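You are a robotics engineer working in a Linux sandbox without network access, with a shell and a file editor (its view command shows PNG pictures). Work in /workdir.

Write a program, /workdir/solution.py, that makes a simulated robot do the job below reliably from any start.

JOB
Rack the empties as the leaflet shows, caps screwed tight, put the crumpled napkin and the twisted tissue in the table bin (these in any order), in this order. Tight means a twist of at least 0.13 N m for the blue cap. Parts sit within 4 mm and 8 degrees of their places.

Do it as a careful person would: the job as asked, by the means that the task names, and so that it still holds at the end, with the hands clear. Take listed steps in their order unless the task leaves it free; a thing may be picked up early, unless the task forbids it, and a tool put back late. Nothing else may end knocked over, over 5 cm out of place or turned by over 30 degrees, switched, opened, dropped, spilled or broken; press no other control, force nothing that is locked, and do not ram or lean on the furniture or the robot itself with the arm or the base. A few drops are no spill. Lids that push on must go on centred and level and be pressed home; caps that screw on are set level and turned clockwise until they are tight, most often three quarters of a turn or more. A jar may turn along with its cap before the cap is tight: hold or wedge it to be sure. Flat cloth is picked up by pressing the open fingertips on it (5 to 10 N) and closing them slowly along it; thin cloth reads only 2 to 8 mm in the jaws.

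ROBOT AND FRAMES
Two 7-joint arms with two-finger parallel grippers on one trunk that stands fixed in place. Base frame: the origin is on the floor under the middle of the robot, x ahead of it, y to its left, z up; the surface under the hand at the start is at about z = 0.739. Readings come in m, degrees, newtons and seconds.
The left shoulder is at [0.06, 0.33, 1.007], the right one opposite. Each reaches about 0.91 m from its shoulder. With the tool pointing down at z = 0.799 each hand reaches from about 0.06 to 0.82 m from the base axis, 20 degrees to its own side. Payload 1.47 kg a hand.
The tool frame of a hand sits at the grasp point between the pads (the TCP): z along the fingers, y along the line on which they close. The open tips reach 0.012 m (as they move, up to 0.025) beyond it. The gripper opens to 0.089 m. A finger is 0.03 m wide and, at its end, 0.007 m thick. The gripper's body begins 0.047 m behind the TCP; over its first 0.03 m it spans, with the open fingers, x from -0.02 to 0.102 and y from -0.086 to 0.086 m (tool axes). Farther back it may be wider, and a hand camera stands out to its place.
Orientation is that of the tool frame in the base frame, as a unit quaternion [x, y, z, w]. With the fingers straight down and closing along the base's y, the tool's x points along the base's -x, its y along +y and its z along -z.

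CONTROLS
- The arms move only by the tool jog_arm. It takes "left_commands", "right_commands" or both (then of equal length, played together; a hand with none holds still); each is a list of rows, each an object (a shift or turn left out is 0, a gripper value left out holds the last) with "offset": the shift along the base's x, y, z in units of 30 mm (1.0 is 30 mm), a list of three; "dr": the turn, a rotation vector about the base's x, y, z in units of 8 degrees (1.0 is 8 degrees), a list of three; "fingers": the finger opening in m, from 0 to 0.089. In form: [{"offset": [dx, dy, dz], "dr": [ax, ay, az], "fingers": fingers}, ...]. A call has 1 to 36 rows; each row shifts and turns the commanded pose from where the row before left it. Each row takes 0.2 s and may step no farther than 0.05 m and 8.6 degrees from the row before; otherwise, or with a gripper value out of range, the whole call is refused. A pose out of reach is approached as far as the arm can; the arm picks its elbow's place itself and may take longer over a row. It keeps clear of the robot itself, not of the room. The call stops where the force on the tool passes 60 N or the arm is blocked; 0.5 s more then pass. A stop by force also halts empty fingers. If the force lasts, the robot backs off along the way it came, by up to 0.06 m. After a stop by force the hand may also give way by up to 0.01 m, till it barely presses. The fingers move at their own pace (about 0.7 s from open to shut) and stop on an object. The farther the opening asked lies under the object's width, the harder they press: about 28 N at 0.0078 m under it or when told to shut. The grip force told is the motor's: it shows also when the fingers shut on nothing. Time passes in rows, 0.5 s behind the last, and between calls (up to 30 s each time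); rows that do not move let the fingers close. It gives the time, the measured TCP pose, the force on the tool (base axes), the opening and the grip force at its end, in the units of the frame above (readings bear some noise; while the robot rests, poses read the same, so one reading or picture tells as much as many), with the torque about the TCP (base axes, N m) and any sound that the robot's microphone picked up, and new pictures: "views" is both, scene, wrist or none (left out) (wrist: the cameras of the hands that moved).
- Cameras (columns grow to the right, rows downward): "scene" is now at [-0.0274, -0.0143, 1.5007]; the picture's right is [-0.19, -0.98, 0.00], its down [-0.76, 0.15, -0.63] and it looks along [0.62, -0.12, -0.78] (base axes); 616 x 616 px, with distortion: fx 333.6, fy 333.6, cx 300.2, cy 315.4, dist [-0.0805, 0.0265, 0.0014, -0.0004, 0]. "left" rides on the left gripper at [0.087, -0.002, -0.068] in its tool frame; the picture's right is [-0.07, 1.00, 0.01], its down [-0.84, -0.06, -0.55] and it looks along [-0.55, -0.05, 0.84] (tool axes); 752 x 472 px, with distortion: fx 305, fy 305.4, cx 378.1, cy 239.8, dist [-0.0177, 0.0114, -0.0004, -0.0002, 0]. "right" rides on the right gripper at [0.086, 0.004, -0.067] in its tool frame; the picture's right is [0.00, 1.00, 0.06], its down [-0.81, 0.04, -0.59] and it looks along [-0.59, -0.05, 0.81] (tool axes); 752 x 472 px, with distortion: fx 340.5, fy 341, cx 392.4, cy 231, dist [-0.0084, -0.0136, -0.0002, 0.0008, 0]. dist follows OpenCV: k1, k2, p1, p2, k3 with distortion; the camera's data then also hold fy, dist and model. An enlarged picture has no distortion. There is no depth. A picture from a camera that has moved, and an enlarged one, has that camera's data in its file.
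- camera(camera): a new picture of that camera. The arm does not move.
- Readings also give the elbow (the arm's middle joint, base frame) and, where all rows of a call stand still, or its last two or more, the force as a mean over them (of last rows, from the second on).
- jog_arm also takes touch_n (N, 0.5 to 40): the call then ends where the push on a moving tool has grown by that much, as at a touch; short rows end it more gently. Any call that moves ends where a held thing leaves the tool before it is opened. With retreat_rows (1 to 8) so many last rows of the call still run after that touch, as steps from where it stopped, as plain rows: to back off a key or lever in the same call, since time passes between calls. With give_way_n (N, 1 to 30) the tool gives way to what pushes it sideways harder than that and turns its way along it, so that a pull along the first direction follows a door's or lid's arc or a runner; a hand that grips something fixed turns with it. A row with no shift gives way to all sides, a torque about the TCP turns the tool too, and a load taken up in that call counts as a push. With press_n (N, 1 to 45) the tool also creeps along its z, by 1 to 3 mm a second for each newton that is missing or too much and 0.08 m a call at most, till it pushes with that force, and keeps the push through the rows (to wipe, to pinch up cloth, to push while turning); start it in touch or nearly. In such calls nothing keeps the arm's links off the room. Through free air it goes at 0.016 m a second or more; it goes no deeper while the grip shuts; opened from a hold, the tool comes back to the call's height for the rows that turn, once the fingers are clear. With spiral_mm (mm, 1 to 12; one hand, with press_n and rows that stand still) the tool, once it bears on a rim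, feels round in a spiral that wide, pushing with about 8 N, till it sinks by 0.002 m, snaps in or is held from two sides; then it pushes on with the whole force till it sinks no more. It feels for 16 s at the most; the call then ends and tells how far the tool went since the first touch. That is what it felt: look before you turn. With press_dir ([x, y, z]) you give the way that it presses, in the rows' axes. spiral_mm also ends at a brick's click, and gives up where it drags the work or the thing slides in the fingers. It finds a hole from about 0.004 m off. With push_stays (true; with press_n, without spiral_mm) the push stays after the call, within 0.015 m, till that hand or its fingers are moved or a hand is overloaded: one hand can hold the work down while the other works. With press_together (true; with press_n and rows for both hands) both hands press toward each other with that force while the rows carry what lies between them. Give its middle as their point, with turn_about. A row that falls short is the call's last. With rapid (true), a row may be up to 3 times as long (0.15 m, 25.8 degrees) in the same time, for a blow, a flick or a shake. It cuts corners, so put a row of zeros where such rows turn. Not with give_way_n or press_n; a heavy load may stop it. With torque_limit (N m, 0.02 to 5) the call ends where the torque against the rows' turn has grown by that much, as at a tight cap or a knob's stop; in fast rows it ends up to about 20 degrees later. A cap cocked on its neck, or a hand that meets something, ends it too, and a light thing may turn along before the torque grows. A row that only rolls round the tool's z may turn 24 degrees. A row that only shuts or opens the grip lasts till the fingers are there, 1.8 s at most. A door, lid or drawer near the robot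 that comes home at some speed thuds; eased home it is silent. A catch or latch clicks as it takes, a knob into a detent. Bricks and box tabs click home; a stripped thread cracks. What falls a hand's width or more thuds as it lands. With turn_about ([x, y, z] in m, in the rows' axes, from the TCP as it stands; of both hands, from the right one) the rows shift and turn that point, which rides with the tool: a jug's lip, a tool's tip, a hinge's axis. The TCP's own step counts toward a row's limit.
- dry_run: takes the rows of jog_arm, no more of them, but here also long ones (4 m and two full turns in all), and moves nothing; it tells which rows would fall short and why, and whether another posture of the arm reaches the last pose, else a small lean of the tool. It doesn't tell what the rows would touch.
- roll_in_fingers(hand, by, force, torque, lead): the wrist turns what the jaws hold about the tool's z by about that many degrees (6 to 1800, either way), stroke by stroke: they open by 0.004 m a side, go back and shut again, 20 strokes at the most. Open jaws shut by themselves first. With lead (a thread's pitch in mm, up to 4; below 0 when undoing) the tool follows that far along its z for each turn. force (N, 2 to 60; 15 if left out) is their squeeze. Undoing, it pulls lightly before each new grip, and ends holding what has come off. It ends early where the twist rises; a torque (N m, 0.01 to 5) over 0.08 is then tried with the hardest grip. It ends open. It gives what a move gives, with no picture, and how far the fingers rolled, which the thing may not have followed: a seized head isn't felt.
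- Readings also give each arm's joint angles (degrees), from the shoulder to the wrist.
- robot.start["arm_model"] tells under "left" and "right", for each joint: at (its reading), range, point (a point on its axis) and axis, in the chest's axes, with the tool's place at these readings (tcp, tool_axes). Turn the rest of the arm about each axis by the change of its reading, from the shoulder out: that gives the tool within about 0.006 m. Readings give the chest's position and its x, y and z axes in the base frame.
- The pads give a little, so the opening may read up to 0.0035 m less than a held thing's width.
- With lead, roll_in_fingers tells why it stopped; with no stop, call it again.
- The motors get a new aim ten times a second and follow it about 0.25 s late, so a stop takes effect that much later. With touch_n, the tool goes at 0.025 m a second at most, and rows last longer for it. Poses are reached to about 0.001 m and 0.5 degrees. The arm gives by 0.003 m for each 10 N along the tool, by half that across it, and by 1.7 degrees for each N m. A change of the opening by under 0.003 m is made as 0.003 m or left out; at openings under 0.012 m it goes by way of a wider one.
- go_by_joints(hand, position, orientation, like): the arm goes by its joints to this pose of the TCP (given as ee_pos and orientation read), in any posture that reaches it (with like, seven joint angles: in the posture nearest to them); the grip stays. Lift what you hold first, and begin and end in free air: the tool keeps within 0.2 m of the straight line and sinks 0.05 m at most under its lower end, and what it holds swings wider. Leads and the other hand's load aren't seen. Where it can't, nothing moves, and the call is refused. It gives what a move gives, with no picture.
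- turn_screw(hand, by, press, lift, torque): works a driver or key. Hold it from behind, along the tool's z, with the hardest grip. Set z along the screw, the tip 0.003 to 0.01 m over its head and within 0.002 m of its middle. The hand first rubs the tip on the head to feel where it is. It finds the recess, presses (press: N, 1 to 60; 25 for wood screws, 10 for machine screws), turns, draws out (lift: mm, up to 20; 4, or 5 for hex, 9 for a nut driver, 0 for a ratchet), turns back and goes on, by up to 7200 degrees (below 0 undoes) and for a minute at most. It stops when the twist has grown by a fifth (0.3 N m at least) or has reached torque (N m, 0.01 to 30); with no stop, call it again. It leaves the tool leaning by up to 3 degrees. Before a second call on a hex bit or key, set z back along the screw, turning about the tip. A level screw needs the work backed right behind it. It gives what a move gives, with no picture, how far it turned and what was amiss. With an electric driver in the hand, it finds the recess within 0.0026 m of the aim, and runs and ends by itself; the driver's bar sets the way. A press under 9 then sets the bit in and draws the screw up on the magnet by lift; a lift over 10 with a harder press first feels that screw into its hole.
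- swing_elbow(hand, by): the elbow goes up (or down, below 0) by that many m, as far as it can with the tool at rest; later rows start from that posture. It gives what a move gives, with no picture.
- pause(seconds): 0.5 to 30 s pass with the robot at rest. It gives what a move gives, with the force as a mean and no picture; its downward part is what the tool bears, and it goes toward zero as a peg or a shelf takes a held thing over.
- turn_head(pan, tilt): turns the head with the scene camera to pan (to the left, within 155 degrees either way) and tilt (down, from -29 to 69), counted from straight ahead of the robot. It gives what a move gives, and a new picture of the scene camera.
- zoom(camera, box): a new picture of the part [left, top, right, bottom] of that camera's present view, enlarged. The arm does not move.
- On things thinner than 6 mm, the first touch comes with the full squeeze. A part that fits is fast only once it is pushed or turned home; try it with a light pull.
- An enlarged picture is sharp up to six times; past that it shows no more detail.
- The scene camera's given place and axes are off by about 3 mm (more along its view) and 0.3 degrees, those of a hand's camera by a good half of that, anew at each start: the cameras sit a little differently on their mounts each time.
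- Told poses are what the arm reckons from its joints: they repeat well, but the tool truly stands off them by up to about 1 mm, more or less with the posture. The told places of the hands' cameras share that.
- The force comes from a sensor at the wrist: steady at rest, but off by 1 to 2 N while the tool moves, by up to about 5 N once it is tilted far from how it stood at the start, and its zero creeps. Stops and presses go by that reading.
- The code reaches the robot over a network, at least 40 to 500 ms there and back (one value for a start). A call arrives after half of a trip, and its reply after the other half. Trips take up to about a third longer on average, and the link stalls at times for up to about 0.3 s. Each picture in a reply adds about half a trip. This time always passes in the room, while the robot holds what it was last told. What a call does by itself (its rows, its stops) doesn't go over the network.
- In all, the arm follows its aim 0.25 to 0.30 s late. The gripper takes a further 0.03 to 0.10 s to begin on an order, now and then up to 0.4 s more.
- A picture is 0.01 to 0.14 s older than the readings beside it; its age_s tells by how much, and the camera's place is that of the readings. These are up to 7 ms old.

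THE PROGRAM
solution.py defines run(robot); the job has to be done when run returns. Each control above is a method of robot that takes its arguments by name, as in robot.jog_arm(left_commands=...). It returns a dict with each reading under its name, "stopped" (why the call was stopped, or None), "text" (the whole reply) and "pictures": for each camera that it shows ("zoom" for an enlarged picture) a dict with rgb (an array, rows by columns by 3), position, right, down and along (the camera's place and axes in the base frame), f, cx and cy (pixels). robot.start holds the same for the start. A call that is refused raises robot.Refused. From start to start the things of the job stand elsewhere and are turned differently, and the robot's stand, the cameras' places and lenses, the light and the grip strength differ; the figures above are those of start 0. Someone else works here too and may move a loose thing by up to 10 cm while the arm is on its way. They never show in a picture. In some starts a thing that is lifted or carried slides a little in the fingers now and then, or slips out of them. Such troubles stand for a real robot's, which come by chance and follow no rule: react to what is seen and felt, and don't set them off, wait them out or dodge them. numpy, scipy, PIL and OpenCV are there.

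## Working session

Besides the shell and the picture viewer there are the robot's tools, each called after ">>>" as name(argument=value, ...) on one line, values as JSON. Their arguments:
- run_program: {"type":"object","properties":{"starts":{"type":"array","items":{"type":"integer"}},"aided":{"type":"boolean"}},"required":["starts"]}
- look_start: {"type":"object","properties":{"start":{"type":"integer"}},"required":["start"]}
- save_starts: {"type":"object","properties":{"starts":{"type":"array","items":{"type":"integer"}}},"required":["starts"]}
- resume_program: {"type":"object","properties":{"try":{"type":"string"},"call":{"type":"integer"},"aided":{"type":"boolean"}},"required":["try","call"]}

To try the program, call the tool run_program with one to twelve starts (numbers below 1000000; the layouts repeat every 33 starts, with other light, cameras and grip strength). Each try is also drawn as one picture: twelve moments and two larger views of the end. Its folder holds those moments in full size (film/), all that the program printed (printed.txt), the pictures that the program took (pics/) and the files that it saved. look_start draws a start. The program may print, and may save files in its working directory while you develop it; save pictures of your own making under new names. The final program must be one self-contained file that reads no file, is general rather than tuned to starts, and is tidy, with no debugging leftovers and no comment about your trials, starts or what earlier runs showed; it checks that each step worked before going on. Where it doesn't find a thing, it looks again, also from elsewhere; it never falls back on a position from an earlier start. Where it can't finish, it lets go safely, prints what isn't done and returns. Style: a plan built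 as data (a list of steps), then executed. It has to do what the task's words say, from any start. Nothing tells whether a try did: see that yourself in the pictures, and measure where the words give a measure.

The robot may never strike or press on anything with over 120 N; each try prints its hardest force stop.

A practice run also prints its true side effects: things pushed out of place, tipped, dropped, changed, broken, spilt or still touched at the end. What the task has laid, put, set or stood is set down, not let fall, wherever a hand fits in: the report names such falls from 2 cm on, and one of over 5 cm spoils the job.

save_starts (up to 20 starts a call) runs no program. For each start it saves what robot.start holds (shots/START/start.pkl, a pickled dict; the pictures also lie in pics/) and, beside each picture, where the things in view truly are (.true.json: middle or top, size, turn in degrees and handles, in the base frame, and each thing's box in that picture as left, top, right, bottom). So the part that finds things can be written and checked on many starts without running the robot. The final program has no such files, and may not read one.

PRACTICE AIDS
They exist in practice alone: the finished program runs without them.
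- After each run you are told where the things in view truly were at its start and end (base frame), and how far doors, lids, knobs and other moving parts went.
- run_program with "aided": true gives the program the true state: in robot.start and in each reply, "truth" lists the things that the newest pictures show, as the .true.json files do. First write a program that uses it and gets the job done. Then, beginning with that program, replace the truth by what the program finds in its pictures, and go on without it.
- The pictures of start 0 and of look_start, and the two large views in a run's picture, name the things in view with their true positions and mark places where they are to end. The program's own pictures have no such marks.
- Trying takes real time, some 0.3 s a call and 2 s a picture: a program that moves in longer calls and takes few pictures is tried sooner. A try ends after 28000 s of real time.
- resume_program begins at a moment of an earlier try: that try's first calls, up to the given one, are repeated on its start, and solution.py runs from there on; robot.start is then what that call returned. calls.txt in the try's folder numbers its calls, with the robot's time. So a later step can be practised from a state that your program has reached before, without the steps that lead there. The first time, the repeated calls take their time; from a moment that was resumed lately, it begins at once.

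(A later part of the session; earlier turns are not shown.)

```bash
cd /workdir; cat src/00_head.py src/05_steps.py src/10_world.py
```

```text
"""Clear the table: rack the empties as the leaflet shows, cap the bottles, bin the waste paper.

A hand's pose is written (x, y, z, yaw, tilt): the fingers always close along a level line, yaw is
the bearing of the hand's camera side and a positive tilt raises that side. Lengths are in metres,
angles in degrees.
"""
from collections import Counter
from dataclasses import dataclass, field, replace
from functools import lru_cache, partial
from itertools import product

import cv2
import numpy as np
from scipy import ndimage
from scipy.optimize import least_squares
from scipy.sparse.csgraph import dijkstra
from scipy.spatial.transform import Rotation

UP = np.array([0.0, 0.0, 1.0])
SIDES = ("left", "right")
ROUGH_LEVEL = 0.739     # of the table, as the task tells it; the true level is seen and felt
ALL_ROUND = np.arange(-180.0, 180.0, 10.0)


class Setback(Exception):
    """A step went wrong in a way that a fresh look and another attempt may mend."""


def unit(v):
    return v / np.maximum(np.linalg.norm(v, axis=-1, keepdims=True), 1e-12)


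def dot(a, b):
    return np.sum(a * b, axis=-1)


def bearing(angle):
    """The level unit vector at this angle from the base's x."""
    a = np.radians(angle)
    return np.stack([np.cos(a), np.sin(a), np.zeros_like(a)], axis=-1)


def angle_of(v):
    return np.degrees(np.arctan2(v[..., 1], v[..., 0]))


def wrap(angle):
    return (angle + 180.0) % 360.0 - 180.0


def gap(a, b):
    """The level distance between two points."""
    return float(np.hypot(a[0] - b[0], a[1] - b[1]))


def tool_axes(yaw, tilt):
    """The tool's x, y and z as the columns of a matrix."""
    yaw, tilt = np.broadcast_arrays(np.asarray(yaw, float), np.asarray(tilt, float))
    out, t = bearing(yaw), np.radians(tilt)[..., None]
    return np.stack([out * np.cos(t) + UP * np.sin(t), bearing(yaw - 90.0),
                     out * np.sin(t) - UP * np.cos(t)], axis=-1)


def raised(pose, rise):
    return pose + [0, 0, rise, 0, 0]


def between(a, b, step, turn):
    """Poses from just after a up to b, at most a step and a turn apart."""
    d = np.asarray(b) - a
    n = int(np.ceil(max(np.linalg.norm(d[:3]) / step, np.hypot(d[3], d[4]) / turn, 1.0)))
    return a + d * (np.arange(1, n + 1) / n)[:, None]


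# ---------------------------------------------------------------------------------------------
# The plan
# ---------------------------------------------------------------------------------------------

@dataclass(frozen=True, eq=False)
class Step:
    action: str         # the method of Job that carries it out
    thing: str = None
    hole: str = None    # of the caddy, as seen by one who reads the leaflet

    def __str__(self):
        return " ".join(filter(None, (self.action.replace("_", " "), self.thing, self.hole and f"({self.hole})")))


PLAN = [
    Step("get_bearings"),
    Step("free_the_hemmed_in"),
    Step("rack", "bottle", "back left"),
    Step("rack", "bottle", "back middle"),
    Step("screw_on", "cap", "back left"),
    Step("screw_on", "cap", "back middle"),
    Step("rack", "can", "back right"),
    Step("rack", "glass", "front left"),
    Step("rack", "glass", "front middle"),
    Step("rack", "cup", "front right"),
    Step("throw_away", "paper"),
    Step("throw_away", "paper"),
    Step("look_it_over"),
]


# ---------------------------------------------------------------------------------------------
# The things of the job
# ---------------------------------------------------------------------------------------------

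# How the inner or upper side of an edge differs from the other one, in brightness and in blueness.
ANY, BRIGHTER, BLUER, LESS_BLUE = (0, 0), (1, 0), (0, 1), (0, -1)
# The part of a ring that shows. A rim shows whole from its own end, an end-on ring only from near the axis.
FRONT, BACK, WHOLE, RIM, END_ON = range(5)


@dataclass(frozen=True)
class Kind:
    """A round thing at scale 1: its shape, its looks and how it is held."""
    name: str
    profile: tuple          # (height, radius) from the foot up
    rings: tuple = ()       # edges round it: (height, radius, part, contrast)
    sides: tuple = ()       # stretches of its silhouette: (from height, to height, contrast)
    patches: tuple = ()     # level discs of one colour: (height, radius, colour)
    rest: tuple = ()        # when it lies: how high its middle is, and how far its top dips
    bite: float = 0.0       # how far below the top the fingertips reach
    squeeze: tuple = ()     # how far under its width the fingers close on it as it stands, and as it lies
    likely: float = 0.2     # how well it has to match the pictures to count as seen


KINDS = {kind.name: kind for kind in (
    Kind("bottle", rest=(.0256, 2.0), bite=0.014, squeeze=(.0028, .0042),
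         profile=((0, .020), (.003, .0255), (.007, .028), (.120, .028), (.130, .026), (.142, .0205), (.152, .0140),
                  (.172, .0134)),
         rings=((.1555, .0152, FRONT, BLUER), (.1585, .0135, FRONT, LESS_BLUE),
                (.1585, .0152, BACK, BLUER), (.1555, .0130, BACK, LESS_BLUE),
                (.157, .0154, END_ON, ANY), (.157, .0128, END_ON, ANY), (.121, .028, END_ON, ANY),
                (.108, .028, FRONT, LESS_BLUE), (.064, .028, FRONT, BRIGHTER),
                (.008, .028, FRONT, BRIGHTER), (.001, .0215, FRONT, BRIGHTER)),
         sides=((.012, .055, ANY), (.076, .104, BLUER), (.118, .145, ANY)),
         patches=((.088, .023, "blue"), (.030, .015, "other"), (.135, .010, "other"))),
    Kind("can", rest=(.0263, 0.0), bite=0.028, squeeze=(.0025, .0025),
         profile=((0, .022), (.011, .0263), (.120, .0263), (.134, .0222)),
         rings=((.134, .0218, RIM, ANY), (.134, .0218, RIM, ANY), (.116, .0263, FRONT, BLUER),
                (.116, .0263, FRONT, BLUER), (.012, .0263, RIM, ANY)),
         sides=((.014, .058, ANY), (.072, .118, ANY)),
         patches=((.065, .012, "yellow"), (.105, .008, "yellow"), (.134, .014, "other"))),
    Kind("glass", rest=(.0272, -2.3), bite=0.025, squeeze=(.005, .005), likely=0.33,
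         profile=((0, .0255), (.088, .029)),
         rings=((.088, .0290, WHOLE, ANY), (.088, .0290, BACK, ANY), (.088, .0275, FRONT, ANY),
                (.010, .0235, WHOLE, ANY), (0, .0255, FRONT, ANY)),
         sides=((.008, .038, ANY), (.048, .078, ANY)),
         patches=((.050, .015, "other"), (.010, .015, "amber"), (.080, .018, "other"))),
    Kind("cup", rest=(.0255, -5.5), bite=0.022, squeeze=(.007, .008), likely=0.4,
         profile=((0, .022), (.069, .0272), (.072, .0295)),
         rings=((.0712, .0296, WHOLE, ANY), (.0712, .0296, BACK, ANY), (.0712, .0268, FRONT, ANY),
                (0, .022, FRONT, ANY)),
         sides=((.006, .030, ANY), (.039, .063, ANY)),
         patches=((.072, .024, "pale"),)),
    Kind("cap", rest=(.0163, 0.0), bite=0.012, squeeze=(.012, .012), likely=0.3,
         profile=((0, .0163), (.015, .0163)),
         rings=((.0147, .0160, BACK, ANY), (.0147, .0160, BACK, BLUER), (.015, .0148, FRONT, ANY),
                (.0003, .0158, FRONT, ANY), (.0003, .0158, FRONT, BLUER)),
         sides=((.002, .013, BLUER),),
         patches=((.015, .012, "blue"),)),
    Kind("bin", likely=0.35,
         profile=((0, .0592), (.124, .0685), (.130, .070)),
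         rings=((.128, .0712, BACK, BLUER), (.128, .0708, WHOLE, ANY), (.129, .0672, WHOLE, ANY),
                (0, .0592, FRONT, ANY)),
         sides=((.010, .055, ANY), (.070, .115, BLUER)),
         patches=((.130, .050, "dark"), (.065, .040, "dark"))),
    Kind("paper", profile=((0, .6), (.2, 1), (.8, 1), (1, .6))),
)}
NECK = replace(KINDS["bottle"], rings=KINDS["bottle"].rings[:7], sides=((.162, .170, ANY),))
CAP_SEATED = 0.0125     # how far a tight cap reaches down over the neck
PAPER_MIDDLE = 0.015    # the height of a paper's middle above the table
PAPER_PINCH = 0.012     # the opening that holds a paper


@dataclass(eq=False)
class Thing:
    kind: Kind
    foot: np.ndarray        # the middle of its underside
    axis: np.ndarray        # from the foot to the top
    scale: np.ndarray       # along the axis, and across it

    @property
    def profile(self):
        return (np.array(self.kind.profile) * self.scale).T

    @property
    def height(self):
        return self.profile[0, -1]

    @property
    def middle(self):
        return self.at(self.height / 2)

    @property
    def upright(self):
        return self.axis[2] > 0.9

    @property
    def toppled(self):
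        return not self.upright and self.kind.name != "paper"

    def set_down(self, spot, yaw=0.0):
        """The thing standing on a spot; a paper lies there, along this bearing."""
        if self.kind.name == "paper":
            return replace(self, foot=spot + PAPER_MIDDLE * UP - bearing(yaw) * self.height / 2, axis=bearing(yaw))
        return replace(self, foot=spot, axis=UP)

    def laid_down(self, spot, yaw):
        """The thing on its side with its middle over a spot and its top toward a bearing, or over many such."""
        rise, dip = self.kind.rest
        axis = unit(bearing(yaw) - np.tan(np.radians(dip)) * UP)
        return replace(self, foot=spot + rise * self.scale[1] * UP - axis * self.height / 2, axis=axis)

    def at(self, height):
        return self.foot + height * self.axis

    def radius(self, height):
        return np.interp(height, *self.profile)

    def skin(self, levels=9):
        """Points all over its surface."""
        heights = np.union1d(np.linspace(0, self.height, levels), self.profile[0])[:, None, None]
        one = unit(np.cross(self.axis, [0.6, 0.0, 0.8]))
        turn = np.linspace(0, 2 * np.pi, 16, endpoint=False)[:, None]
        spokes = np.cos(turn) * one + np.sin(turn) * np.cross(self.axis, one)
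        return (self.at(heights) + self.radius(heights) * spokes).reshape(-1, 3)

    def distance(self, points):
        """How far points lie outside it."""
        along = (points - self.foot) @ self.axis
        beside = np.linalg.norm(points - self.at(along[..., None]), axis=-1) - self.radius(along)
        if self.kind.name == "bin":
            beside = np.maximum(beside, np.minimum(-beside - 0.007, 1.0) * (along > 0.01))
        return outside(beside, np.maximum(-along, along - self.height))

    def outline(self, eye):
        """Points on the edges that an eye sees, the edges' directions and contrasts, and which of them face it.

        The foot and the axis may hold many poses at once.
        """
        foot, axis = self.foot[..., None, :], self.axis[..., None, :]
        if self.kind.name == "cap":     # its outline is the same from both ends
            away = dot(eye - foot, axis)[..., None] < self.height / 2
            foot, axis = foot + away * self.height * axis, np.where(away, -axis, axis)
        rise = dot(eye - foot, axis)
        out = eye - foot - rise[..., None] * axis
        span, out = np.linalg.norm(out, axis=-1), unit(out)
        rings = np.repeat([(*ring, *contrast) for *ring, contrast in self.kind.rings], 24, axis=0)
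        sides = np.repeat([(height, *contrast) for low, high, contrast in self.kind.sides
                           for height in np.linspace(low, high, 5)], 2, axis=0)
        height = np.concatenate([rings[:, 0], sides[:, 0]]) * self.scale[0]
        radius = np.concatenate([rings[:, 1] * self.scale[1], self.radius(height[len(rings):])])
        slope = (self.radius(height + 0.001) - self.radius(height - 0.001)) / 0.002
        index = np.arange(len(height))
        ring, hand = index < len(rings), (-1) ** index
        grazing = (radius + slope * (rise - height)) / np.maximum(span, 1e-6)
        turn = np.where(ring, (index + 0.38 * (index // 24)) * np.pi / 12, np.arccos(np.clip(grazing, -1, 1)) * hand)
        spoke = np.cos(turn)[..., None] * out + np.sin(turn)[..., None] * np.cross(axis, out)
        direction = np.where(ring[:, None], np.cross(axis, spoke), hand[:, None] * (axis + slope[:, None] * spoke))
        front, beyond = np.cos(turn) >= grazing, (rise - height) * np.sign(height - self.height / 2)
        shows = front, ~front, True, front | (beyond > 0), span < 0.6 * beyond
        facing = np.where(ring, np.choose(np.resize(rings[:, 2], len(ring)).astype(int), shows), np.abs(grazing) < 0.9)
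        return (foot + height[:, None] * axis + radius[:, None] * spoke, direction,
                np.vstack([rings[:, 3:], sides[:, 1:]]), facing)


def carried(load, place, axes):
    """A load, which is a thing given in the tool frame, in the base frame."""
    return replace(load, foot=place + load.foot @ axes.T, axis=load.axis @ axes.T)


def as_load(thing, place, axes):
    return replace(thing, foot=(thing.foot - place) @ axes, axis=thing.axis @ axes)


def outside(*beyond):
    """The distance from a body, given how far points lie beyond each pair of its faces."""
    beyond = np.array(np.broadcast_arrays(*beyond))
    return np.linalg.norm(np.maximum(beyond, 0), axis=0) + np.minimum(beyond.max(0), 0)


def border(corners, count):
    """Points along the sides of a polygon, and the sides' directions."""
    corners = np.asarray(corners, float)
    sides = np.roll(corners, -1, axis=0) - corners
    points = corners[:, None] + np.linspace(0.06, 0.94, count)[:, None] * sides[:, None]
    return points.reshape(-1, 3), np.repeat(unit(sides), count, axis=0)


@dataclass(eq=False)
class Fixture:
    """Something that stands on the table and faces the robot. Its own axes run right, back and up."""
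    place: np.ndarray
    yaw: float              # the bearing of its back
    scale: float = 1.0

    def point(self, local):
        """Base coordinates of its own; the place and the yaw may hold many poses at once."""
        right, back, up = np.moveaxis(np.asarray(local, float) * self.scale, -1, 0)[..., None]
        place, yaw = self.place, np.asarray(self.yaw)
        if yaw.ndim:
            place, yaw = place[:, None], yaw[:, None]
        return place + right * bearing(yaw - 90) + back * bearing(yaw) + up * UP

    def local(self, points):
        return [(points - self.place) @ axis for axis in (bearing(self.yaw - 90), bearing(self.yaw), UP)]

    def outline(self, eye):
        """Its edges, run so that the brighter side lies on their left."""
        points, directions = self.edges()
        start = self.point(points)
        return start, self.point(points + directions) - start, np.array([BRIGHTER]), True


class Caddy(Fixture):
    HALF = np.array([0.135, 0.090])
    TOP, FLOOR = 0.040, 0.006
    HOLES = {"back left": (-.09, .045, .0293), "back middle": (0, .045, .0293), "back right": (.09, .045, .0278),
             "front left": (-.09, -.038, .0280), "front middle": (0, -.038, .0280), "front right": (.09, -.038, .0260)}

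    def hole(self, name):
        """The middle of a hole's floor."""
        return self.point([*self.HOLES[name][:2], self.FLOOR])

    def face(self, margin=0.0):
        return [(*(self.HALF + margin) * corner, self.TOP) for corner in ((-1, -1), (1, -1), (1, 1), (-1, 1))]

    def edges(self):
        turn = np.arange(0.0, 360.0, 10.0)
        rims = [([u, v, self.TOP] + r * bearing(turn), bearing(turn - 90)) for u, v, r in self.HOLES.values()]
        return [np.vstack(part) for part in zip(border(self.face(), 16), *rims)]

    def patches(self):
        """Points that look pale, and points that do not."""
        webs = [(u, v, self.TOP) for u in (-.045, .045) for v in (-.04, 0, .04)]
        holes = np.array([(u, v + 0.012, self.TOP) for u, v, _ in self.HOLES.values()])
        return np.vstack([webs, border(self.face(-0.012), 3)[0]]), np.vstack([holes, border(self.face(0.015), 4)[0]])

    def skin(self):
        top = np.array(self.face())
        return self.point(np.vstack([top, top * [1, 1, 0]]))

    def distance(self, points):
        right, back, up = self.local(points)
        half = self.HALF * self.scale
        return outside(np.abs(right) - half[0], np.abs(back) - half[1], up - self.TOP * self.scale)


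class Leaflet(Fixture):
    """A board that leans back. Its place is the middle of its lower edge."""
    HALF, RIDGE, TOP, DEPTH = 0.210, 0.142, 0.268, 0.195

    def face(self, margin=0.0):
        half, low, high = self.HALF + margin, -margin / self.TOP, 1 + margin / self.TOP
        return [(u, self.RIDGE * k, self.TOP * k) for u, k in ((-half, low), (half, low), (half, high), (-half, high))]

    def edges(self):
        return border(self.face(), 24)

    def patches(self):
        return border(self.face(-0.02), 5)[0], border(self.face(0.02), 5)[0]

    def skin(self):
        return self.point([*self.face(), (-self.HALF, self.DEPTH, 0), (self.HALF, self.DEPTH, 0)])

    def distance(self, points):
        right, back, up = (v / self.scale for v in self.local(points))
        before = (up * self.RIDGE - back * self.TOP) / np.hypot(self.TOP, self.RIDGE)
        return outside(np.abs(right) - self.HALF, np.max([before, up - self.TOP, back - self.DEPTH], axis=0)) * self.scale


@dataclass
class Table:
    WIDTH = 1.29
    centre: np.ndarray
    yaw: float
    half: np.ndarray

    def point(self, deep, wide):
        """The point of the top at these fractions (-1 to 1) away from the robot and to the left."""
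        deep, wide = np.broadcast_arrays(np.asarray(deep, float), np.asarray(wide, float))
        return (self.centre + deep[..., None] * self.half[0] * bearing(self.yaw)
                + wide[..., None] * self.half[1] * bearing(self.yaw + 90))

    def grid(self, step):
        deep, wide = (np.arange(-1, 1, step / half) for half in self.half)
        return self.point(deep[:, None], wide[None, :])

    def distance(self, points):
        """How far points lie from the wall that stands at the table's right end."""
        return (points - self.centre) @ bearing(self.yaw + 90) + self.half[1]


@dataclass
class World:
    """What is known of the table and all that is on it."""
    table: Table
    caddy: Caddy = None
    leaflet: Leaflet = None
    bin: Thing = None
    loose: list = field(default_factory=list)
    done: list = field(default_factory=list)        # steps of the plan
    setbacks: int = 0                               # in the present step

    @property
    def level(self):
        return self.table.centre[2]

    def racked(self, step):
        """The thing of a step as it sits when the step is done."""
        thing = Thing(KINDS[step.thing], self.caddy.hole(step.hole), UP, np.full(2, self.caddy.scale))
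        if step.thing == "cap":
            thing.foot = thing.at((KINDS["bottle"].profile[-1][0] - CAP_SEATED) * self.caddy.scale)
        return thing

    def in_caddy(self):
        return [self.racked(step) for step in self.done if step.hole]

    def bodies(self):
        return [body for body in (self.caddy, self.leaflet, self.bin, *self.loose, *self.in_caddy()) if body]

    def after(self, thing, *moved):
        """The world as it would be with a loose thing taken away, or moved."""
        return replace(self, loose=[other for other in self.loose if other is not thing] + list(moved))

    def missing(self):
        """How many things of each name the open steps need that are not known to lie on the table."""
        needed = Counter(step.thing for step in PLAN if step.thing and step not in self.done)
        return needed - Counter(thing.kind.name for thing in self.loose)
```

```bash
cd /workdir; cat src/40_arms.py; sed -n 1,260p src/50_job.py
```

```text
# ---------------------------------------------------------------------------------------------
# The arms
# ---------------------------------------------------------------------------------------------

class Link:
    """The robot and its latest readings."""

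    def __init__(self, robot):
        self.robot = robot
        self.readings = dict(robot.start)

    def call(self, control, **arguments):
        try:
            reply = getattr(self.robot, control)(**arguments)
        except self.robot.Refused as refusal:
            raise Setback(f"{control} was refused: {refusal}") from refusal
        self.readings.update(reply)
        return reply


class Arm:
    def __init__(self, link, side):
        self.link = link
        self.side = side
        self.grasp = None       # how it holds what it holds
        self.way_out = None     # while it is down among things: the opening that frees it, and the height to rise to

    def read(self, name):
        return np.array(self.link.readings[f"{self.side}_{name}"])

    @property
    def frame(self):
        return self.read("ee_pos"), Rotation.from_quat(self.read("orientation")).as_matrix()

    @property
    def opening(self):
        return float(self.read("grip_width"))

    @property
    def load(self):
        return self.grasp and self.grasp.load

    @property
    def held(self):
        """The load as it is placed in the room."""
        return carried(self.load, *self.frame)

    @property
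    def pose(self):
        """The measured pose, its yaw counted on from the last joint so that it never wraps."""
        place, axes = self.frame
        roll = self.read("joint angles")[6] * (1 if self.side == "left" else -1)
        guess = angle_of(place - SHOULDER[self.side]) + roll
        yaw = guess + wrap(angle_of(axes[:, 1]) + 90.0 - guess)
        return np.array([*place, yaw, np.degrees(np.arctan2(axes[2, 0], axes[:, 0] @ bearing(yaw)))])

    def parts(self, camera):
        """Points that outline each part of the arm that this camera may have in view."""
        place, axes = self.frame
        hand = [place + corners_of(part) @ axes.T for part in hand_parts(self.opening)]
        if camera == self.side:
            return hand[:4]
        shoulder = SHOULDER[self.side]
        joints = [shoulder - 0.27 * UP, shoulder, self.read("elbow"), place - 0.27 * axes[:, 2]]
        return hand + [Limb(a, b, 0.085).skin() for a, b in zip(joints, joints[1:])]

    def jog(self, rows, **options):
        """Play rows; returns why they were stopped, if they were."""
        for first in range(0, len(rows), 36):
            reply = self.link.call("jog_arm", **{f"{self.side}_commands": rows[first:first + 36]}, **options)
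            if reply["stopped"]:
                return reply["stopped"]
        return None

    def move(self, goal, step=0.03, **options):
        """Go straight to a pose."""
        here, axes, rows = self.pose, self.frame[1], []
        for pose in between(here, goal, step, 7.0):
            following = tool_axes(*pose[3:])
            spin = Rotation.from_matrix(following @ axes.T).as_rotvec(degrees=True)
            spin /= max(np.linalg.norm(spin) / 8.4, 1.0)
            rows.append({"offset": ((pose[:3] - here[:3]) / 0.03).tolist(), "dr": (spin / 8.0).tolist()})
            here, axes = pose, following
        return self.jog(rows, **options)

    def is_at(self, pose, within):
        """Whether it is within this distance of a pose; a degree counts as two millimetres."""
        return np.linalg.norm((self.pose - pose) * [1, 1, 1, 0.001, 0.002]) < within

    def reach(self, pose, within=0.0008):
        """Go straight to a pose through free air, and make sure of being there."""
        for _ in range(3):
            if self.is_at(pose, within):
                return
            stopped = self.move(pose)
            if stopped and not ("left the tool" in stopped and self.holds()):
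                raise Setback(stopped)
        if not self.is_at(pose, within + 0.002):
            raise Setback(f"the {self.side} arm fell short of its aim")

    def travel(self, corners):
        """Follow a route, keeping the elbow up as the route has it."""
        for corner in corners:
            for pose in between(self.pose, corner, 0.18, 70.0):
                self.reach(pose, 0.008)
                if np.linalg.norm(self.read("elbow") - posture(self.side, self.pose)[2]) > 0.05:
                    self.link.call("swing_elbow", hand=self.side, by=0.2)

    def feel_down(self, pose, force, step):
        """Go down to a pose till the tool touches; returns how far above the pose it stopped."""
        self.move(pose, step, touch_n=force)
        return self.pose[2] - pose[2]

    def twist(self, centre, angle, press, torque):
        """Turn clockwise round an upright axis while pressing down; returns how far, and whether it met the torque."""
        before, count = self.pose, int(np.ceil(angle / 5.0))
        stopped = self.jog([{"dr": [0.0, 0.0, -float(angle) / count / 8.0]}] * count, torque_limit=torque,
                           turn_about=((centre - before[:3]) * [1, 1, 0]).tolist(), press_n=press, press_dir=[0, 0, -1])
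        if stopped and "torque" not in stopped:
            raise Setback(stopped)
        return before[3] - self.pose[3], bool(stopped)

    def grip(self, opening):
        if abs(opening - self.opening) > 0.001:
            self.jog([{"fingers": float(opening)}] * 3)

    def holds(self, force=0.4):
        """Whether the fingers press on something with this force. A weak reading is taken again."""
        for _ in range(2):
            if self.read("finger_force") <= force:
                self.link.call("pause", seconds=0.5)
        return self.read("finger_force") > force

    def pinch(self, grasp):
        """Close on a thing just far enough to hold it, since thin walls keep a dent from more."""
        for extra in (0.0, 0.001, 0.002):
            self.grip(grasp.width - grasp.squeeze - extra)
            if self.holds(1.1):
                return
            self.grip(self.opening + 0.004)
        raise Setback(f"the fingers missed the {grasp.load.kind.name}")

    def let_go(self):
        self.grip(self.grasp.release)
        self.grasp = None

    def back_out(self):
        """Rise straight up from among the things."""
        if self.way_out:
            opening, height = self.way_out
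            if not self.grasp:
                self.grip(max(opening, self.opening))
            self.reach(raised(self.pose, max(height - self.pose[2], 0)), 0.004)
            self.way_out = None


# ---------------------------------------------------------------------------------------------
# Looking and getting about
# ---------------------------------------------------------------------------------------------

class Surveyor:
    """The robot as it looks over the table and moves its arms above it."""
    STRIPS = {"scene": ((-1, -0.3), (-0.35, 0.35), (0.3, 1)), "left": ((-0.25, 0.9),), "right": ((-0.9, 0.25),)}

    def __init__(self, robot):
        self.link = Link(robot)
        self.arms = {side: Arm(self.link, side) for side in SIDES}
        self.cameras = {name: Camera(np.array([3, 3, 5, 5, 5, 5]) * (0.001 if name == "scene" else 0.0006))
                        for name in self.STRIPS}
        self.world = World(None)

    def look(self, camera, box=None):
        if box:
            picture = self.link.call("zoom", camera=camera, box=box)["pictures"]["zoom"]
        else:
            picture = self.link.call("camera", camera=camera)["pictures"][camera]
        return View(self.cameras[camera], picture, [part for arm in self.arms.values() for part in arm.parts(camera)])

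    def steer(self, arm, pose):
        """Take an arm to a pose by a clear route."""
        if not arm.is_at(pose, 0.008):
            corners = Space(self.world, arm.side).route(arm.pose, pose, arm.opening, arm.load)
            if corners is None:
                raise Setback(f"there is no clear way for the {arm.side} arm")
            arm.travel(corners)

    def park(self, but=None):
        """Take the arms to their lookouts, the lower one first."""
        for arm in sorted(self.arms.values(), key=lambda arm: arm.pose[2]):
            if arm is not but:
                self.steer(arm, lookout(self.world.table, arm.side))

    def go(self, arm, pose, opening=None):
        """Take an arm to a pose with the other one out of the way; an empty hand arrives with this opening."""
        self.park(but=arm)
        if opening:
            arm.grip(min(opening, arm.opening))
        self.steer(arm, pose)
        if opening:
            arm.grip(opening)

    def raise_hands(self):
        """Lift both hands out of the head's view, well above anything that may stand on a table."""
        for side, arm in self.arms.items():
            y = 0.3 if side == "left" else -0.3
            for pose in (raised(arm.pose, max(1.14 - arm.pose[2], 0)), [0.4, y, 1.18, 0, 0], [0.4, y, 1.3, 0, 45]):
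                arm.move(np.array(pose, float))

    def look_round(self):
        """Pictures of the table from above, part by part."""
        views, table = [], self.world.table
        for side, wides in (("left", (0.65, 0.2)), ("right", (-0.6, -0.2))):
            for wide, deep in product(wides, (-0.6, 0.0)):
                poses = Space(self.world, side).viewpoints(table.point(deep, wide), 0.47)
                poses = poses[(poses[:, 2] > table.centre[2] + 0.31) & (np.abs(posture(side, poses)[1]) < 15)]
                if len(poses):
                    self.go(self.arms[side], poses[np.argmin(np.abs(poses[:, 4] - 30))], WIDE_OPEN)
                    views.append(self.look(side))
        return views

    def survey(self, thorough=False):
        """Look over the table and bring what is known of it up to date; returns the pictures."""
        wholes, views, table = [], self.look_round() if thorough else [], self.world.table
        self.park()
        for arm in self.arms.values():
            arm.grip(WIDE_OPEN)
        for camera, strips in self.STRIPS.items():
            wholes.append(self.look(camera))
            for strip in strips:
                corners = table.point([-1, -1, 0.6, 0.6], strip * 2)
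                views.append(self.look(camera, wholes[-1].box_round(np.vstack([corners, corners[2:] + 0.12 * UP]))))
        locate_fixtures(self.world, wholes, views + wholes[1:])
        take_stock(self.world, views + wholes[1:])
        return views + wholes[1:]

    def touch_table(self):
        """Find the table's level by a light touch on a free spot."""
        for spot, arm in product(free_spots(self.world, self.world.caddy.place, self.world.caddy.place),
                                 self.arms.values()):
            poses = np.array([[*(spot + fingertip(0.02) * UP), yaw, 0] for yaw in ALL_ROUND])
            pose, _ = Space(self.world, arm.side).best_pose(poses, 0.02, 0.10, least=0.012)
            if pose is not None:
                self.go(arm, raised(pose, 0.10), 0.02)
                arm.way_out = 0.02, arm.pose[2]
                arm.feel_down(raised(pose, 0.012), 4.0, 0.005)
                above = arm.feel_down(raised(pose, -0.012), 3.0, 0.001) - 0.012
                arm.back_out()
                if abs(above) < 0.010:
                    self.world.table.centre[2] = self.world.caddy.place[2] = spot[2] + above
                    return
        raise Setback("the table was not felt where it is seen")

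    def true_up_cameras(self):
        """Learn how the cameras sit on their mounts, from the caddy as seen from several sides."""
        caddy, views = self.world.caddy, []
        for side, arm in self.arms.items():
            poses = Space(self.world, side).viewpoints(caddy.point([0, 0, Caddy.TOP]), 0.28)
            for roll in (-90, 0, 90) if len(poses) else ():
                pose = poses[np.argmin(np.abs(posture(side, poses)[1] - roll) + np.abs(poses[:, 4] - 30 * (roll == 0)))]
                self.go(arm, pose, WIDE_OPEN)
                views.append(self.look(side))
        self.park()
        views.append(self.look("scene", self.look("scene").box_round(caddy.point(caddy.face(0.03)))))
        for view in views:
            view.cover([body for body in self.world.bodies() if isinstance(body, Thing)])
        self.world.caddy = align_cameras(views, caddy, [0.01, 0.01, 0.0003, 3, 0.03], (0.008, *FINE, 0.001))


# ---------------------------------------------------------------------------------------------
# Doing the job
# ---------------------------------------------------------------------------------------------

ATTEMPTS = 7
CAP_TORQUE = 0.22       # N m, well over the twist that counts as tight
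HOME = 0.008            # a load that stops higher than this above its landing has met a rim
# Where to try next then, in millimetres toward the camera's side and across.
NUDGES = ((0, 0), (-2, 0), (2, 0), (-1, 1.7), (-1, -1.7), (1, 1.7), (1, -1.7), (-4, 0), (4, 0),
          (-3, 1.7), (-3, -1.7), (3, 1.7), (3, -1.7), (0, 3.5), (0, -3.5))


class Job(Surveyor):
    fetched = None      # the last step whose thing has been in a hand

    def carry_out(self, step):
        """Do a step, taking stock anew after each setback; returns whether it is done."""
        for attempt in range(ATTEMPTS):
            self.world.setbacks = attempt
            try:
                if attempt:
                    self.free_hands()
                    self.look_again(attempt)
                getattr(self, step.action)(step)
            except Setback as setback:
                print(f"{step}: {setback}")
            else:
                self.world.done.append(step)
                return True
        return False

    def look_again(self, attempt):
        """Take stock anew, every other time from elsewhere."""
        if self.world.caddy:
            self.survey(thorough=attempt % 2 == 0)
        else:
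            self.link.call("turn_head", pan=8.0 * (attempt - 1) * (-1) ** attempt, tilt=50.0)

    def free_hands(self):
        """Back out from among the things, and set down what a hand still holds."""
        for arm in self.arms.values():
            arm.grasp = arm.grasp if arm.holds() else None
            arm.back_out()
            if arm.grasp:
                self.check_load(arm)
                here, space = arm.held.foot, Space(self.world, arm.side)
                landings = [landing for landing in map(Stand, free_spots(self.world, here, here))
                            if landing.pose(space, arm.grasp)[0] is not None]
                if not landings:
                    raise Setback("there is no free spot to set the load down on")
                self.set_aside(arm, landings[0])

    def put_down_here(self):
        """Lower what a hand still holds till it touches, and let go."""
        for arm in self.arms.values():
            if arm.grasp:
                arm.way_out = arm.grasp.release, arm.pose[2]
                lowest = arm.held.skin()[:, 2].min()
                arm.feel_down(raised(arm.pose, self.world.level - lowest), 3.0, 0.003)
                arm.let_go()
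                arm.back_out()

    def wind_up(self):
        """If the job is not finished, let go safely and tell what is left."""
        if left := [step for step in PLAN if step not in self.world.done]:
            for tidy_up in (self.free_hands, self.put_down_here, self.park) if self.world.caddy else ():
                try:
                    tidy_up()
                except Setback as setback:
                    print(setback)
            print("Not done:", "; ".join(map(str, left)))

    # The steps of the plan

    def get_bearings(self, _):
        """Find the table and all that is on it, its exact level, and how the cameras sit."""
        if not self.world.caddy:
            self.raise_hands()
            self.world.table = find_table(self.look("scene"), ROUGH_LEVEL)
            self.survey()
        if self.world.missing() or not self.world.bin:
            raise Setback("not all things are to be seen")
        self.touch_table()
        self.true_up_cameras()
        self.survey()

    def free_the_hemmed_in(self, _):
        """Set aside what the hands could no longer get at once the caddy has filled."""
        for index, step in enumerate(PLAN):
            later = replace(self.world, loose=[], done=PLAN[:index])
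            for thing in list(self.world.loose):
                if thing.kind.name == step.thing and not any(picks(later, thing)):
                    if transfer := relay(self.world, thing):
                        self.set_aside(self.take(transfer), transfer.landing)

    def rack(self, step):
        """Stand a thing in its hole."""
        if self.world.missing()[step.thing] and self.sits(step, self.inspect(step)):
            return
        arm = self.fetch(step)
        self.bring_home(arm, landing_of(self.world, step), partial(self.find_hole, step))
        arm.let_go()
        arm.back_out()
        if not self.sits(step, self.look(arm.side)):
            raise Setback("it does not sit in its hole")

    def screw_on(self, step):
        """Set a cap level on its bottle and turn it tight."""
        if self.world.missing()["cap"] and self.sits(step, self.inspect(step)):
            arm = self.regrip_cap(step)
            self.tighten(arm)
        else:
            arm = self.fetch(step)
            if is_mouth_up(self.check_load(arm), arm.held):
                self.turn_over(arm)
                raise Setback("the cap lay mouth up")
            self.bring_home(arm, landing_of(self.world, step), partial(self.find_neck, step))
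            turned = self.tighten(arm)
            if turned < 150:
                arm.move(pose_with(arm.load, arm.held.foot, arm.pose[3] + min(turned, 40))[0])
                raise Setback("the cap jammed before it had run down its thread")
        arm.let_go()
        arm.back_out()
        if not self.sits(step, self.look(arm.side)):
            raise Setback("the cap is not on its bottle")

    def throw_away(self, step):
        """Lower a paper into the bin and let it go there."""
        if self.world.missing()["paper"] and self.world.setbacks > 1 and self.fetched is step:
            print("The paper has left the hand, and is no longer on the table")
            return
        arm, world = self.fetch(step), self.world
        for _ in range(2):
            landing = landing_of(world, step)
            pose = self.hover(arm, landing)
            self.spot(arm, world.bin, 0.012)
            if gap(world.bin.foot, landing.foot) < 0.002:
                break
        arm.way_out = arm.grasp.release, arm.pose[2]
        if arm.feel_down(pose, 4.0, 0.005) > 0.02:
            raise Setback("the hand met something above the bin")
        grasp = arm.grasp
        arm.let_go()
        arm.grip(PAPER_PINCH)
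        if arm.holds():
            arm.grasp = grasp
            raise Setback("the paper clings to the fingers")
        arm.way_out = PAPER_PINCH, arm.way_out[1]
```

```bash
cd /workdir; sed -n 261,540p src/50_job.py
```

```text
        arm.back_out()
        self.spot(arm, world.bin, 0.012)

    def look_it_over(self, _):
        """With the hands clear, see that all is in the caddy and that no paper has missed the bin."""
        views, world = self.survey(), self.world
        for thing in world.in_caddy():
            for view in views:
                view.cover_before(thing, [body for body in (world.bin, *world.in_caddy()) if gap(body.foot, thing.foot) > 0.02])
            share, seen = edge_share(views, thing, 0.002)
            if seen > 0.7 and share < 0.4:
                raise Setback(f"a {thing.kind.name} is not in its place")
        if stray := search(views, world, "paper"):
            world.loose.append(stray)
        if any(thing.kind.name == "paper" for thing in world.loose):
            self.throw_away(Step("throw_away", "paper"))
            raise Setback("a paper was still on the table")

    # Taking things

    def fetch(self, step):
        """Get a step's thing into a hand that can bring it to its landing, by way of the table if need be."""
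        for _ in range(5):
            if not self.world.bin or all(thing.kind.name != step.thing for thing in self.world.loose):
                raise Setback("not all things are to be seen")
            landing = landing_of(self.world, step)
            transfer = next_transfer(self.world, step.thing, landing)
            if transfer is None:
                break
            arm = self.take(transfer)
            if transfer.landing is landing:
                self.fetched = step
                return arm
            self.set_aside(arm, transfer.landing)
        raise Setback("no hand can bring it to its place")

    def spot(self, arm, thing, spread):
        """Bring a thing's place up to date from a hand's camera."""
        view = self.look(arm.side)
        view.cover_before(thing, self.world.bodies())
        found = find_close(view, thing, spread, 0.04 * min(self.world.setbacks, 3))
        if found is None:
            self.world.loose = [other for other in self.world.loose if other is not thing]
            raise Setback(f"the {thing.kind.name} is not where it was")
        thing.foot, thing.axis = found.foot, found.axis

    def take(self, transfer):
        """Come down on a thing as it is seen from just above, grip it and lift it; returns the arm."""
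        arm, thing, grasp, pick = self.arms[transfer.side], transfer.thing, transfer.grasp, transfer.pick
        space, paper = Space(self.world, arm.side, thing), thing.kind.name == "paper"
        for _ in range(3):
            self.go(arm, raised(pick, grasp.rise), grasp.opening)
            self.spot(arm, thing, 0.024)
            if paper:
                break
            grasp = grasp_of(thing, grasp.tilt)
            poses = space.windings(grasp.poses)
            pick = poses[np.argmin(np.abs(poses[:, 3] - pick[3]))]
            if space.column_clearance(pick[None], grasp.opening, grasp.rise, thing)[0] < TIGHT:
                raise Setback(f"there is no room for the hand at the {thing.kind.name}")
            if arm.is_at(raised(pick, grasp.rise), 0.012):
                break
        arm.reach(raised(pick, grasp.rise), 0.0012)
        arm.way_out = grasp.opening, arm.pose[2]
        if arm.feel_down(pick, 4.0, 0.005) > 0.004:
            raise Setback(f"the hand met something above the {thing.kind.name}")
        if paper:
            arm.grip(PAPER_PINCH)
        else:
            self.spot(arm, thing, 0.008)
            offset = as_load(thing, *arm.frame).middle - grasp.load.middle
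            if np.linalg.norm(offset) > 0.006:
                raise Setback(f"the {thing.kind.name} has moved")
            grasp.load.foot += offset * [1, 0, 1]
            arm.pinch(grasp)
        if not arm.holds():
            raise Setback(f"the fingers missed the {thing.kind.name}")
        arm.grasp = grasp
        self.world.loose.remove(thing)
        arm.back_out()
        self.check_load(arm)
        return arm

    def check_load(self, arm):
        """Make sure that a hand still holds its load, and see how it sits there; returns the picture."""
        if not arm.holds():
            raise Setback(f"the {arm.load.kind.name} has slipped out of the hand")
        if arm.load.kind.name == "paper":
            return None
        view = self.look(arm.side)
        load = find_load(view, arm.load, *arm.frame)
        arm.grasp = replace(arm.grasp, load=load, slid=arm.grasp.slid + load.middle - arm.load.middle)
        return view

    # Setting things down

    def hover(self, arm, landing):
        """Bring a load above its landing; returns the pose to let go in."""
        pose, _ = landing.pose(Space(self.world, arm.side), arm.grasp)
        if pose is None:
            raise Setback("as it sits in the hand, it can't be brought to its place")
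        self.go(arm, raised(pose, landing.rise))
        return pose

    def line_up(self, arm, landing, locate):
        """Hold a load upright over its landing as both are seen from there; returns the pose to go down to."""
        for _ in range(4):
            view = self.check_load(arm)
            if locate:
                if np.linalg.norm(arm.grasp.slid) > 0.016:
                    raise Setback("it has slid too far in the fingers")
                landing = locate(arm, view)
            aim = landing.aim(arm)
            if arm.is_at(raised(aim, landing.rise), 0.012):
                return aim
            self.hover(arm, landing)
        raise Setback("it can't be lined up with its place")

    def bring_home(self, arm, landing, locate=None):
        """Lower a load till it rests on its landing, which locate finds anew in each picture."""
        self.hover(arm, landing)
        for nudges in (NUDGES[:1], NUDGES[:7], NUDGES):
            aim = self.line_up(arm, landing, locate)
            arm.reach(raised(aim, landing.rise))
            arm.way_out = arm.grasp.release, aim[2] + max(landing.rise, arm.grasp.rise - 0.015)
            if self.feel_home(arm, aim, landing, nudges):
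                return
            self.check_load(arm)
            if arm.held.foot[2] < landing.foot[2] + 0.7 * HOME:
                return
            arm.reach(raised(aim, landing.rise), 0.004)
            arm.way_out = None
        raise Setback("it does not go all the way down")

    def feel_home(self, arm, aim, landing, nudges):
        """Go down at each of these nudges from an aim in turn; returns whether the load went home at one."""
        for index, (toward, across) in enumerate(nudges):
            pose = aim + [*(toward * bearing(aim[3]) + across * bearing(aim[3] + 90)) / 1000, 0, 0]
            if index:
                arm.move(raised(arm.pose, 0.005))
                arm.move(raised(pose, arm.pose[2] - pose[2]))
            if arm.feel_down(raised(pose, landing.gently), 3.0, 0.003) < 0.002:
                if arm.feel_down(raised(pose, -0.010), 2.5, 0.001) < 0.010 + HOME:
                    return True
        return False

    def set_aside(self, arm, landing):
        """Set a load down on a free spot of the table."""
        load = arm.load
        self.bring_home(arm, landing)
        arm.let_go()
        arm.back_out()
        if load.kind.name == "paper":
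            load = replace(load, scale=np.array([2 * load.scale[1], 0.02]))
        self.world.loose.append(landing.lying if isinstance(landing, Lay) else load.set_down(landing.foot, arm.pose[3]))

    def find_hole(self, step, arm, view):
        """The landing in a hole of the caddy, as a picture shows it."""
        view.cover([arm.held, *(body for body in self.world.bodies() if isinstance(body, Thing))])
        caddy, share = follow_caddy([view], self.world.caddy, FINE)
        if share < 0.4:
            raise Setback("the caddy is not where it was")
        self.world.caddy = caddy
        return landing_of(self.world, step)

    def inspect(self, step):
        """A close picture of a step's place."""
        thing = self.world.racked(step)
        top = thing.at(thing.height)
        side = min(SIDES, key=lambda side: gap(SHOULDER[side], top))
        space = Space(self.world, side)
        poses = space.viewpoints(top, 0.24)
        if not len(poses):
            raise Setback("there is no room to look at its place")
        strain = np.abs(posture(side, poses)[1]) + np.abs(poses[:, 4] - 60)
        self.go(self.arms[side], poses[np.argmax(space.novelty(poses) - strain / 100)], WIDE_OPEN)
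        return self.look(side)

    def sits(self, step, view):
        """A step's thing, if a picture shows it in its place."""
        thing = self.world.racked(step)
        view.cover_before(thing, [other for other in self.world.in_caddy() if gap(other.foot, thing.foot) > 0.02])
        return find_close(view, thing, 0.004)

    # Caps

    def turn_over(self, arm):
        """Set down a cap that is held mouth up; tip it onto its edge, and on onto its mouth."""
        grasp, (high, low) = arm.grasp, TIPPING
        spot, side, yaw = room_to_tip(self.world, arm.side, grasp, arm.held.foot)
        self.set_aside(arm, Stand(spot))
        arm, cap = self.arms[side], self.world.loose[-1]
        pose = partial(tipping_pose, cap, yaw)
        self.go(arm, pose(high, 0, 0.055), grasp.opening)
        self.spot(arm, cap, 0.016)
        flat, on_edge = cap.height / 2, cap.radius(0)
        for offset, before, after in ((-0.010, flat, on_edge), (0.0, on_edge, flat + 0.003)):
            arm.way_out = grasp.opening, self.world.level + 0.08
            arm.reach(pose(high, offset, 0.03))
            arm.feel_down(pose(high, offset, before), 3.0, 0.003)
            arm.pinch(grasp)
            for tilt in TIPPING:
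                arm.reach(pose(tilt, offset, 0.03))
            arm.feel_down(pose(low, offset, after), 3.0, 0.002)
            arm.grip(grasp.opening)
            arm.reach(pose(low, offset, 0.03), 0.002)
        arm.back_out()

    def find_neck(self, step, arm, view):
        """The landing on a bottle's neck, as a picture shows it. A tilted hand draws back to see past its cap."""
        bottle, above = replace(self.world.racked(replace(step, thing="bottle")), kind=NECK), arm.pose
        if above[4] > 12:
            arm.move(above - [*bearing(above[3]) * above[4] / 1000, 0, 0])
            view = self.look(arm.side)
        view.cover([arm.held])
        arm.reach(above, 0.002)
        found = find_close(view, bottle, 0.006, 0.15)
        if found is None:
            raise Setback("the bottle is not where it was")
        landing = landing_of(self.world, step)
        return replace(landing, foot=landing.foot + found.foot - bottle.foot)

    def regrip_cap(self, step):
        """Take hold of a cap that is on its bottle already; returns the arm."""
        cap, landing = self.world.racked(step), landing_of(self.world, step)
        ways = [(side, grasp_of(cap, tilt)) for side in SIDES for tilt in (0.0, 12.0, 24.0, 36.0)]
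        side, grasp = max(ways, key=lambda way: landing.pose(Space(self.world, way[0]), way[1])[1] + way[1].merit)
        arm, (pose, _) = self.arms[side], landing.pose(Space(self.world, side), grasp)
        if pose is None:
            raise Setback("no hand can turn the cap")
        self.go(arm, raised(pose, landing.rise), grasp.opening)
        pose = pose_with(grasp.load, (self.sits(step, self.look(side)) or cap).foot, pose[3])[0]
        arm.reach(raised(pose, landing.rise))
        arm.way_out = grasp.opening, arm.pose[2]
        if arm.feel_down(pose, 4.0, 0.005) > 0.004:
            raise Setback("the hand met something above the cap")
        arm.pinch(grasp)
        arm.grasp = grasp
        return arm

    def tighten(self, arm):
        """Turn the held cap, stroke by stroke, till it twice resists with the full torque; returns how far it went.

        The press holds the bottle against the caddy's floor; it grows where the bottle turns along.
        """
        grasp, turned, stops = arm.grasp, 0.0, 0
        centre = arm.held.foot
        stroke = Neck(centre, 0.0).stroke(Space(self.world, arm.side), grasp)[:, 3]
        first, last = arm.pose[3], stroke.min(initial=arm.pose[3] - 40)
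        while stops < 2:
            if turned > 1400:
                raise Setback("the cap does not come tight")
            if arm.pose[3] - last < 20:
                centre[2] = arm.held.foot[2]
                arm.let_go()
                for pose in pose_with(grasp.load, centre, np.linspace(arm.pose[3], first, int((first - last) / 45) + 2)[1:]):
                    arm.reach(pose, 0.003)
                arm.reach(pose)
                arm.pinch(grasp)
                arm.grasp = grasp
            press = float(np.interp(turned, [150, 250, 650, 1000], [6, 20, 20, 38]))
            angle, resisted = arm.twist(centre, min(arm.pose[3] - last, 140), press, CAP_TORQUE)
            turned, stops = turned + angle, (stops * (angle < 30) + 1) * resisted
        return turned


def run(robot):
    job = Job(robot)
    try:
        for step in PLAN:
            if not job.carry_out(step):
                break
            print("Done:", step)
    finally:
        job.wind_up()
```

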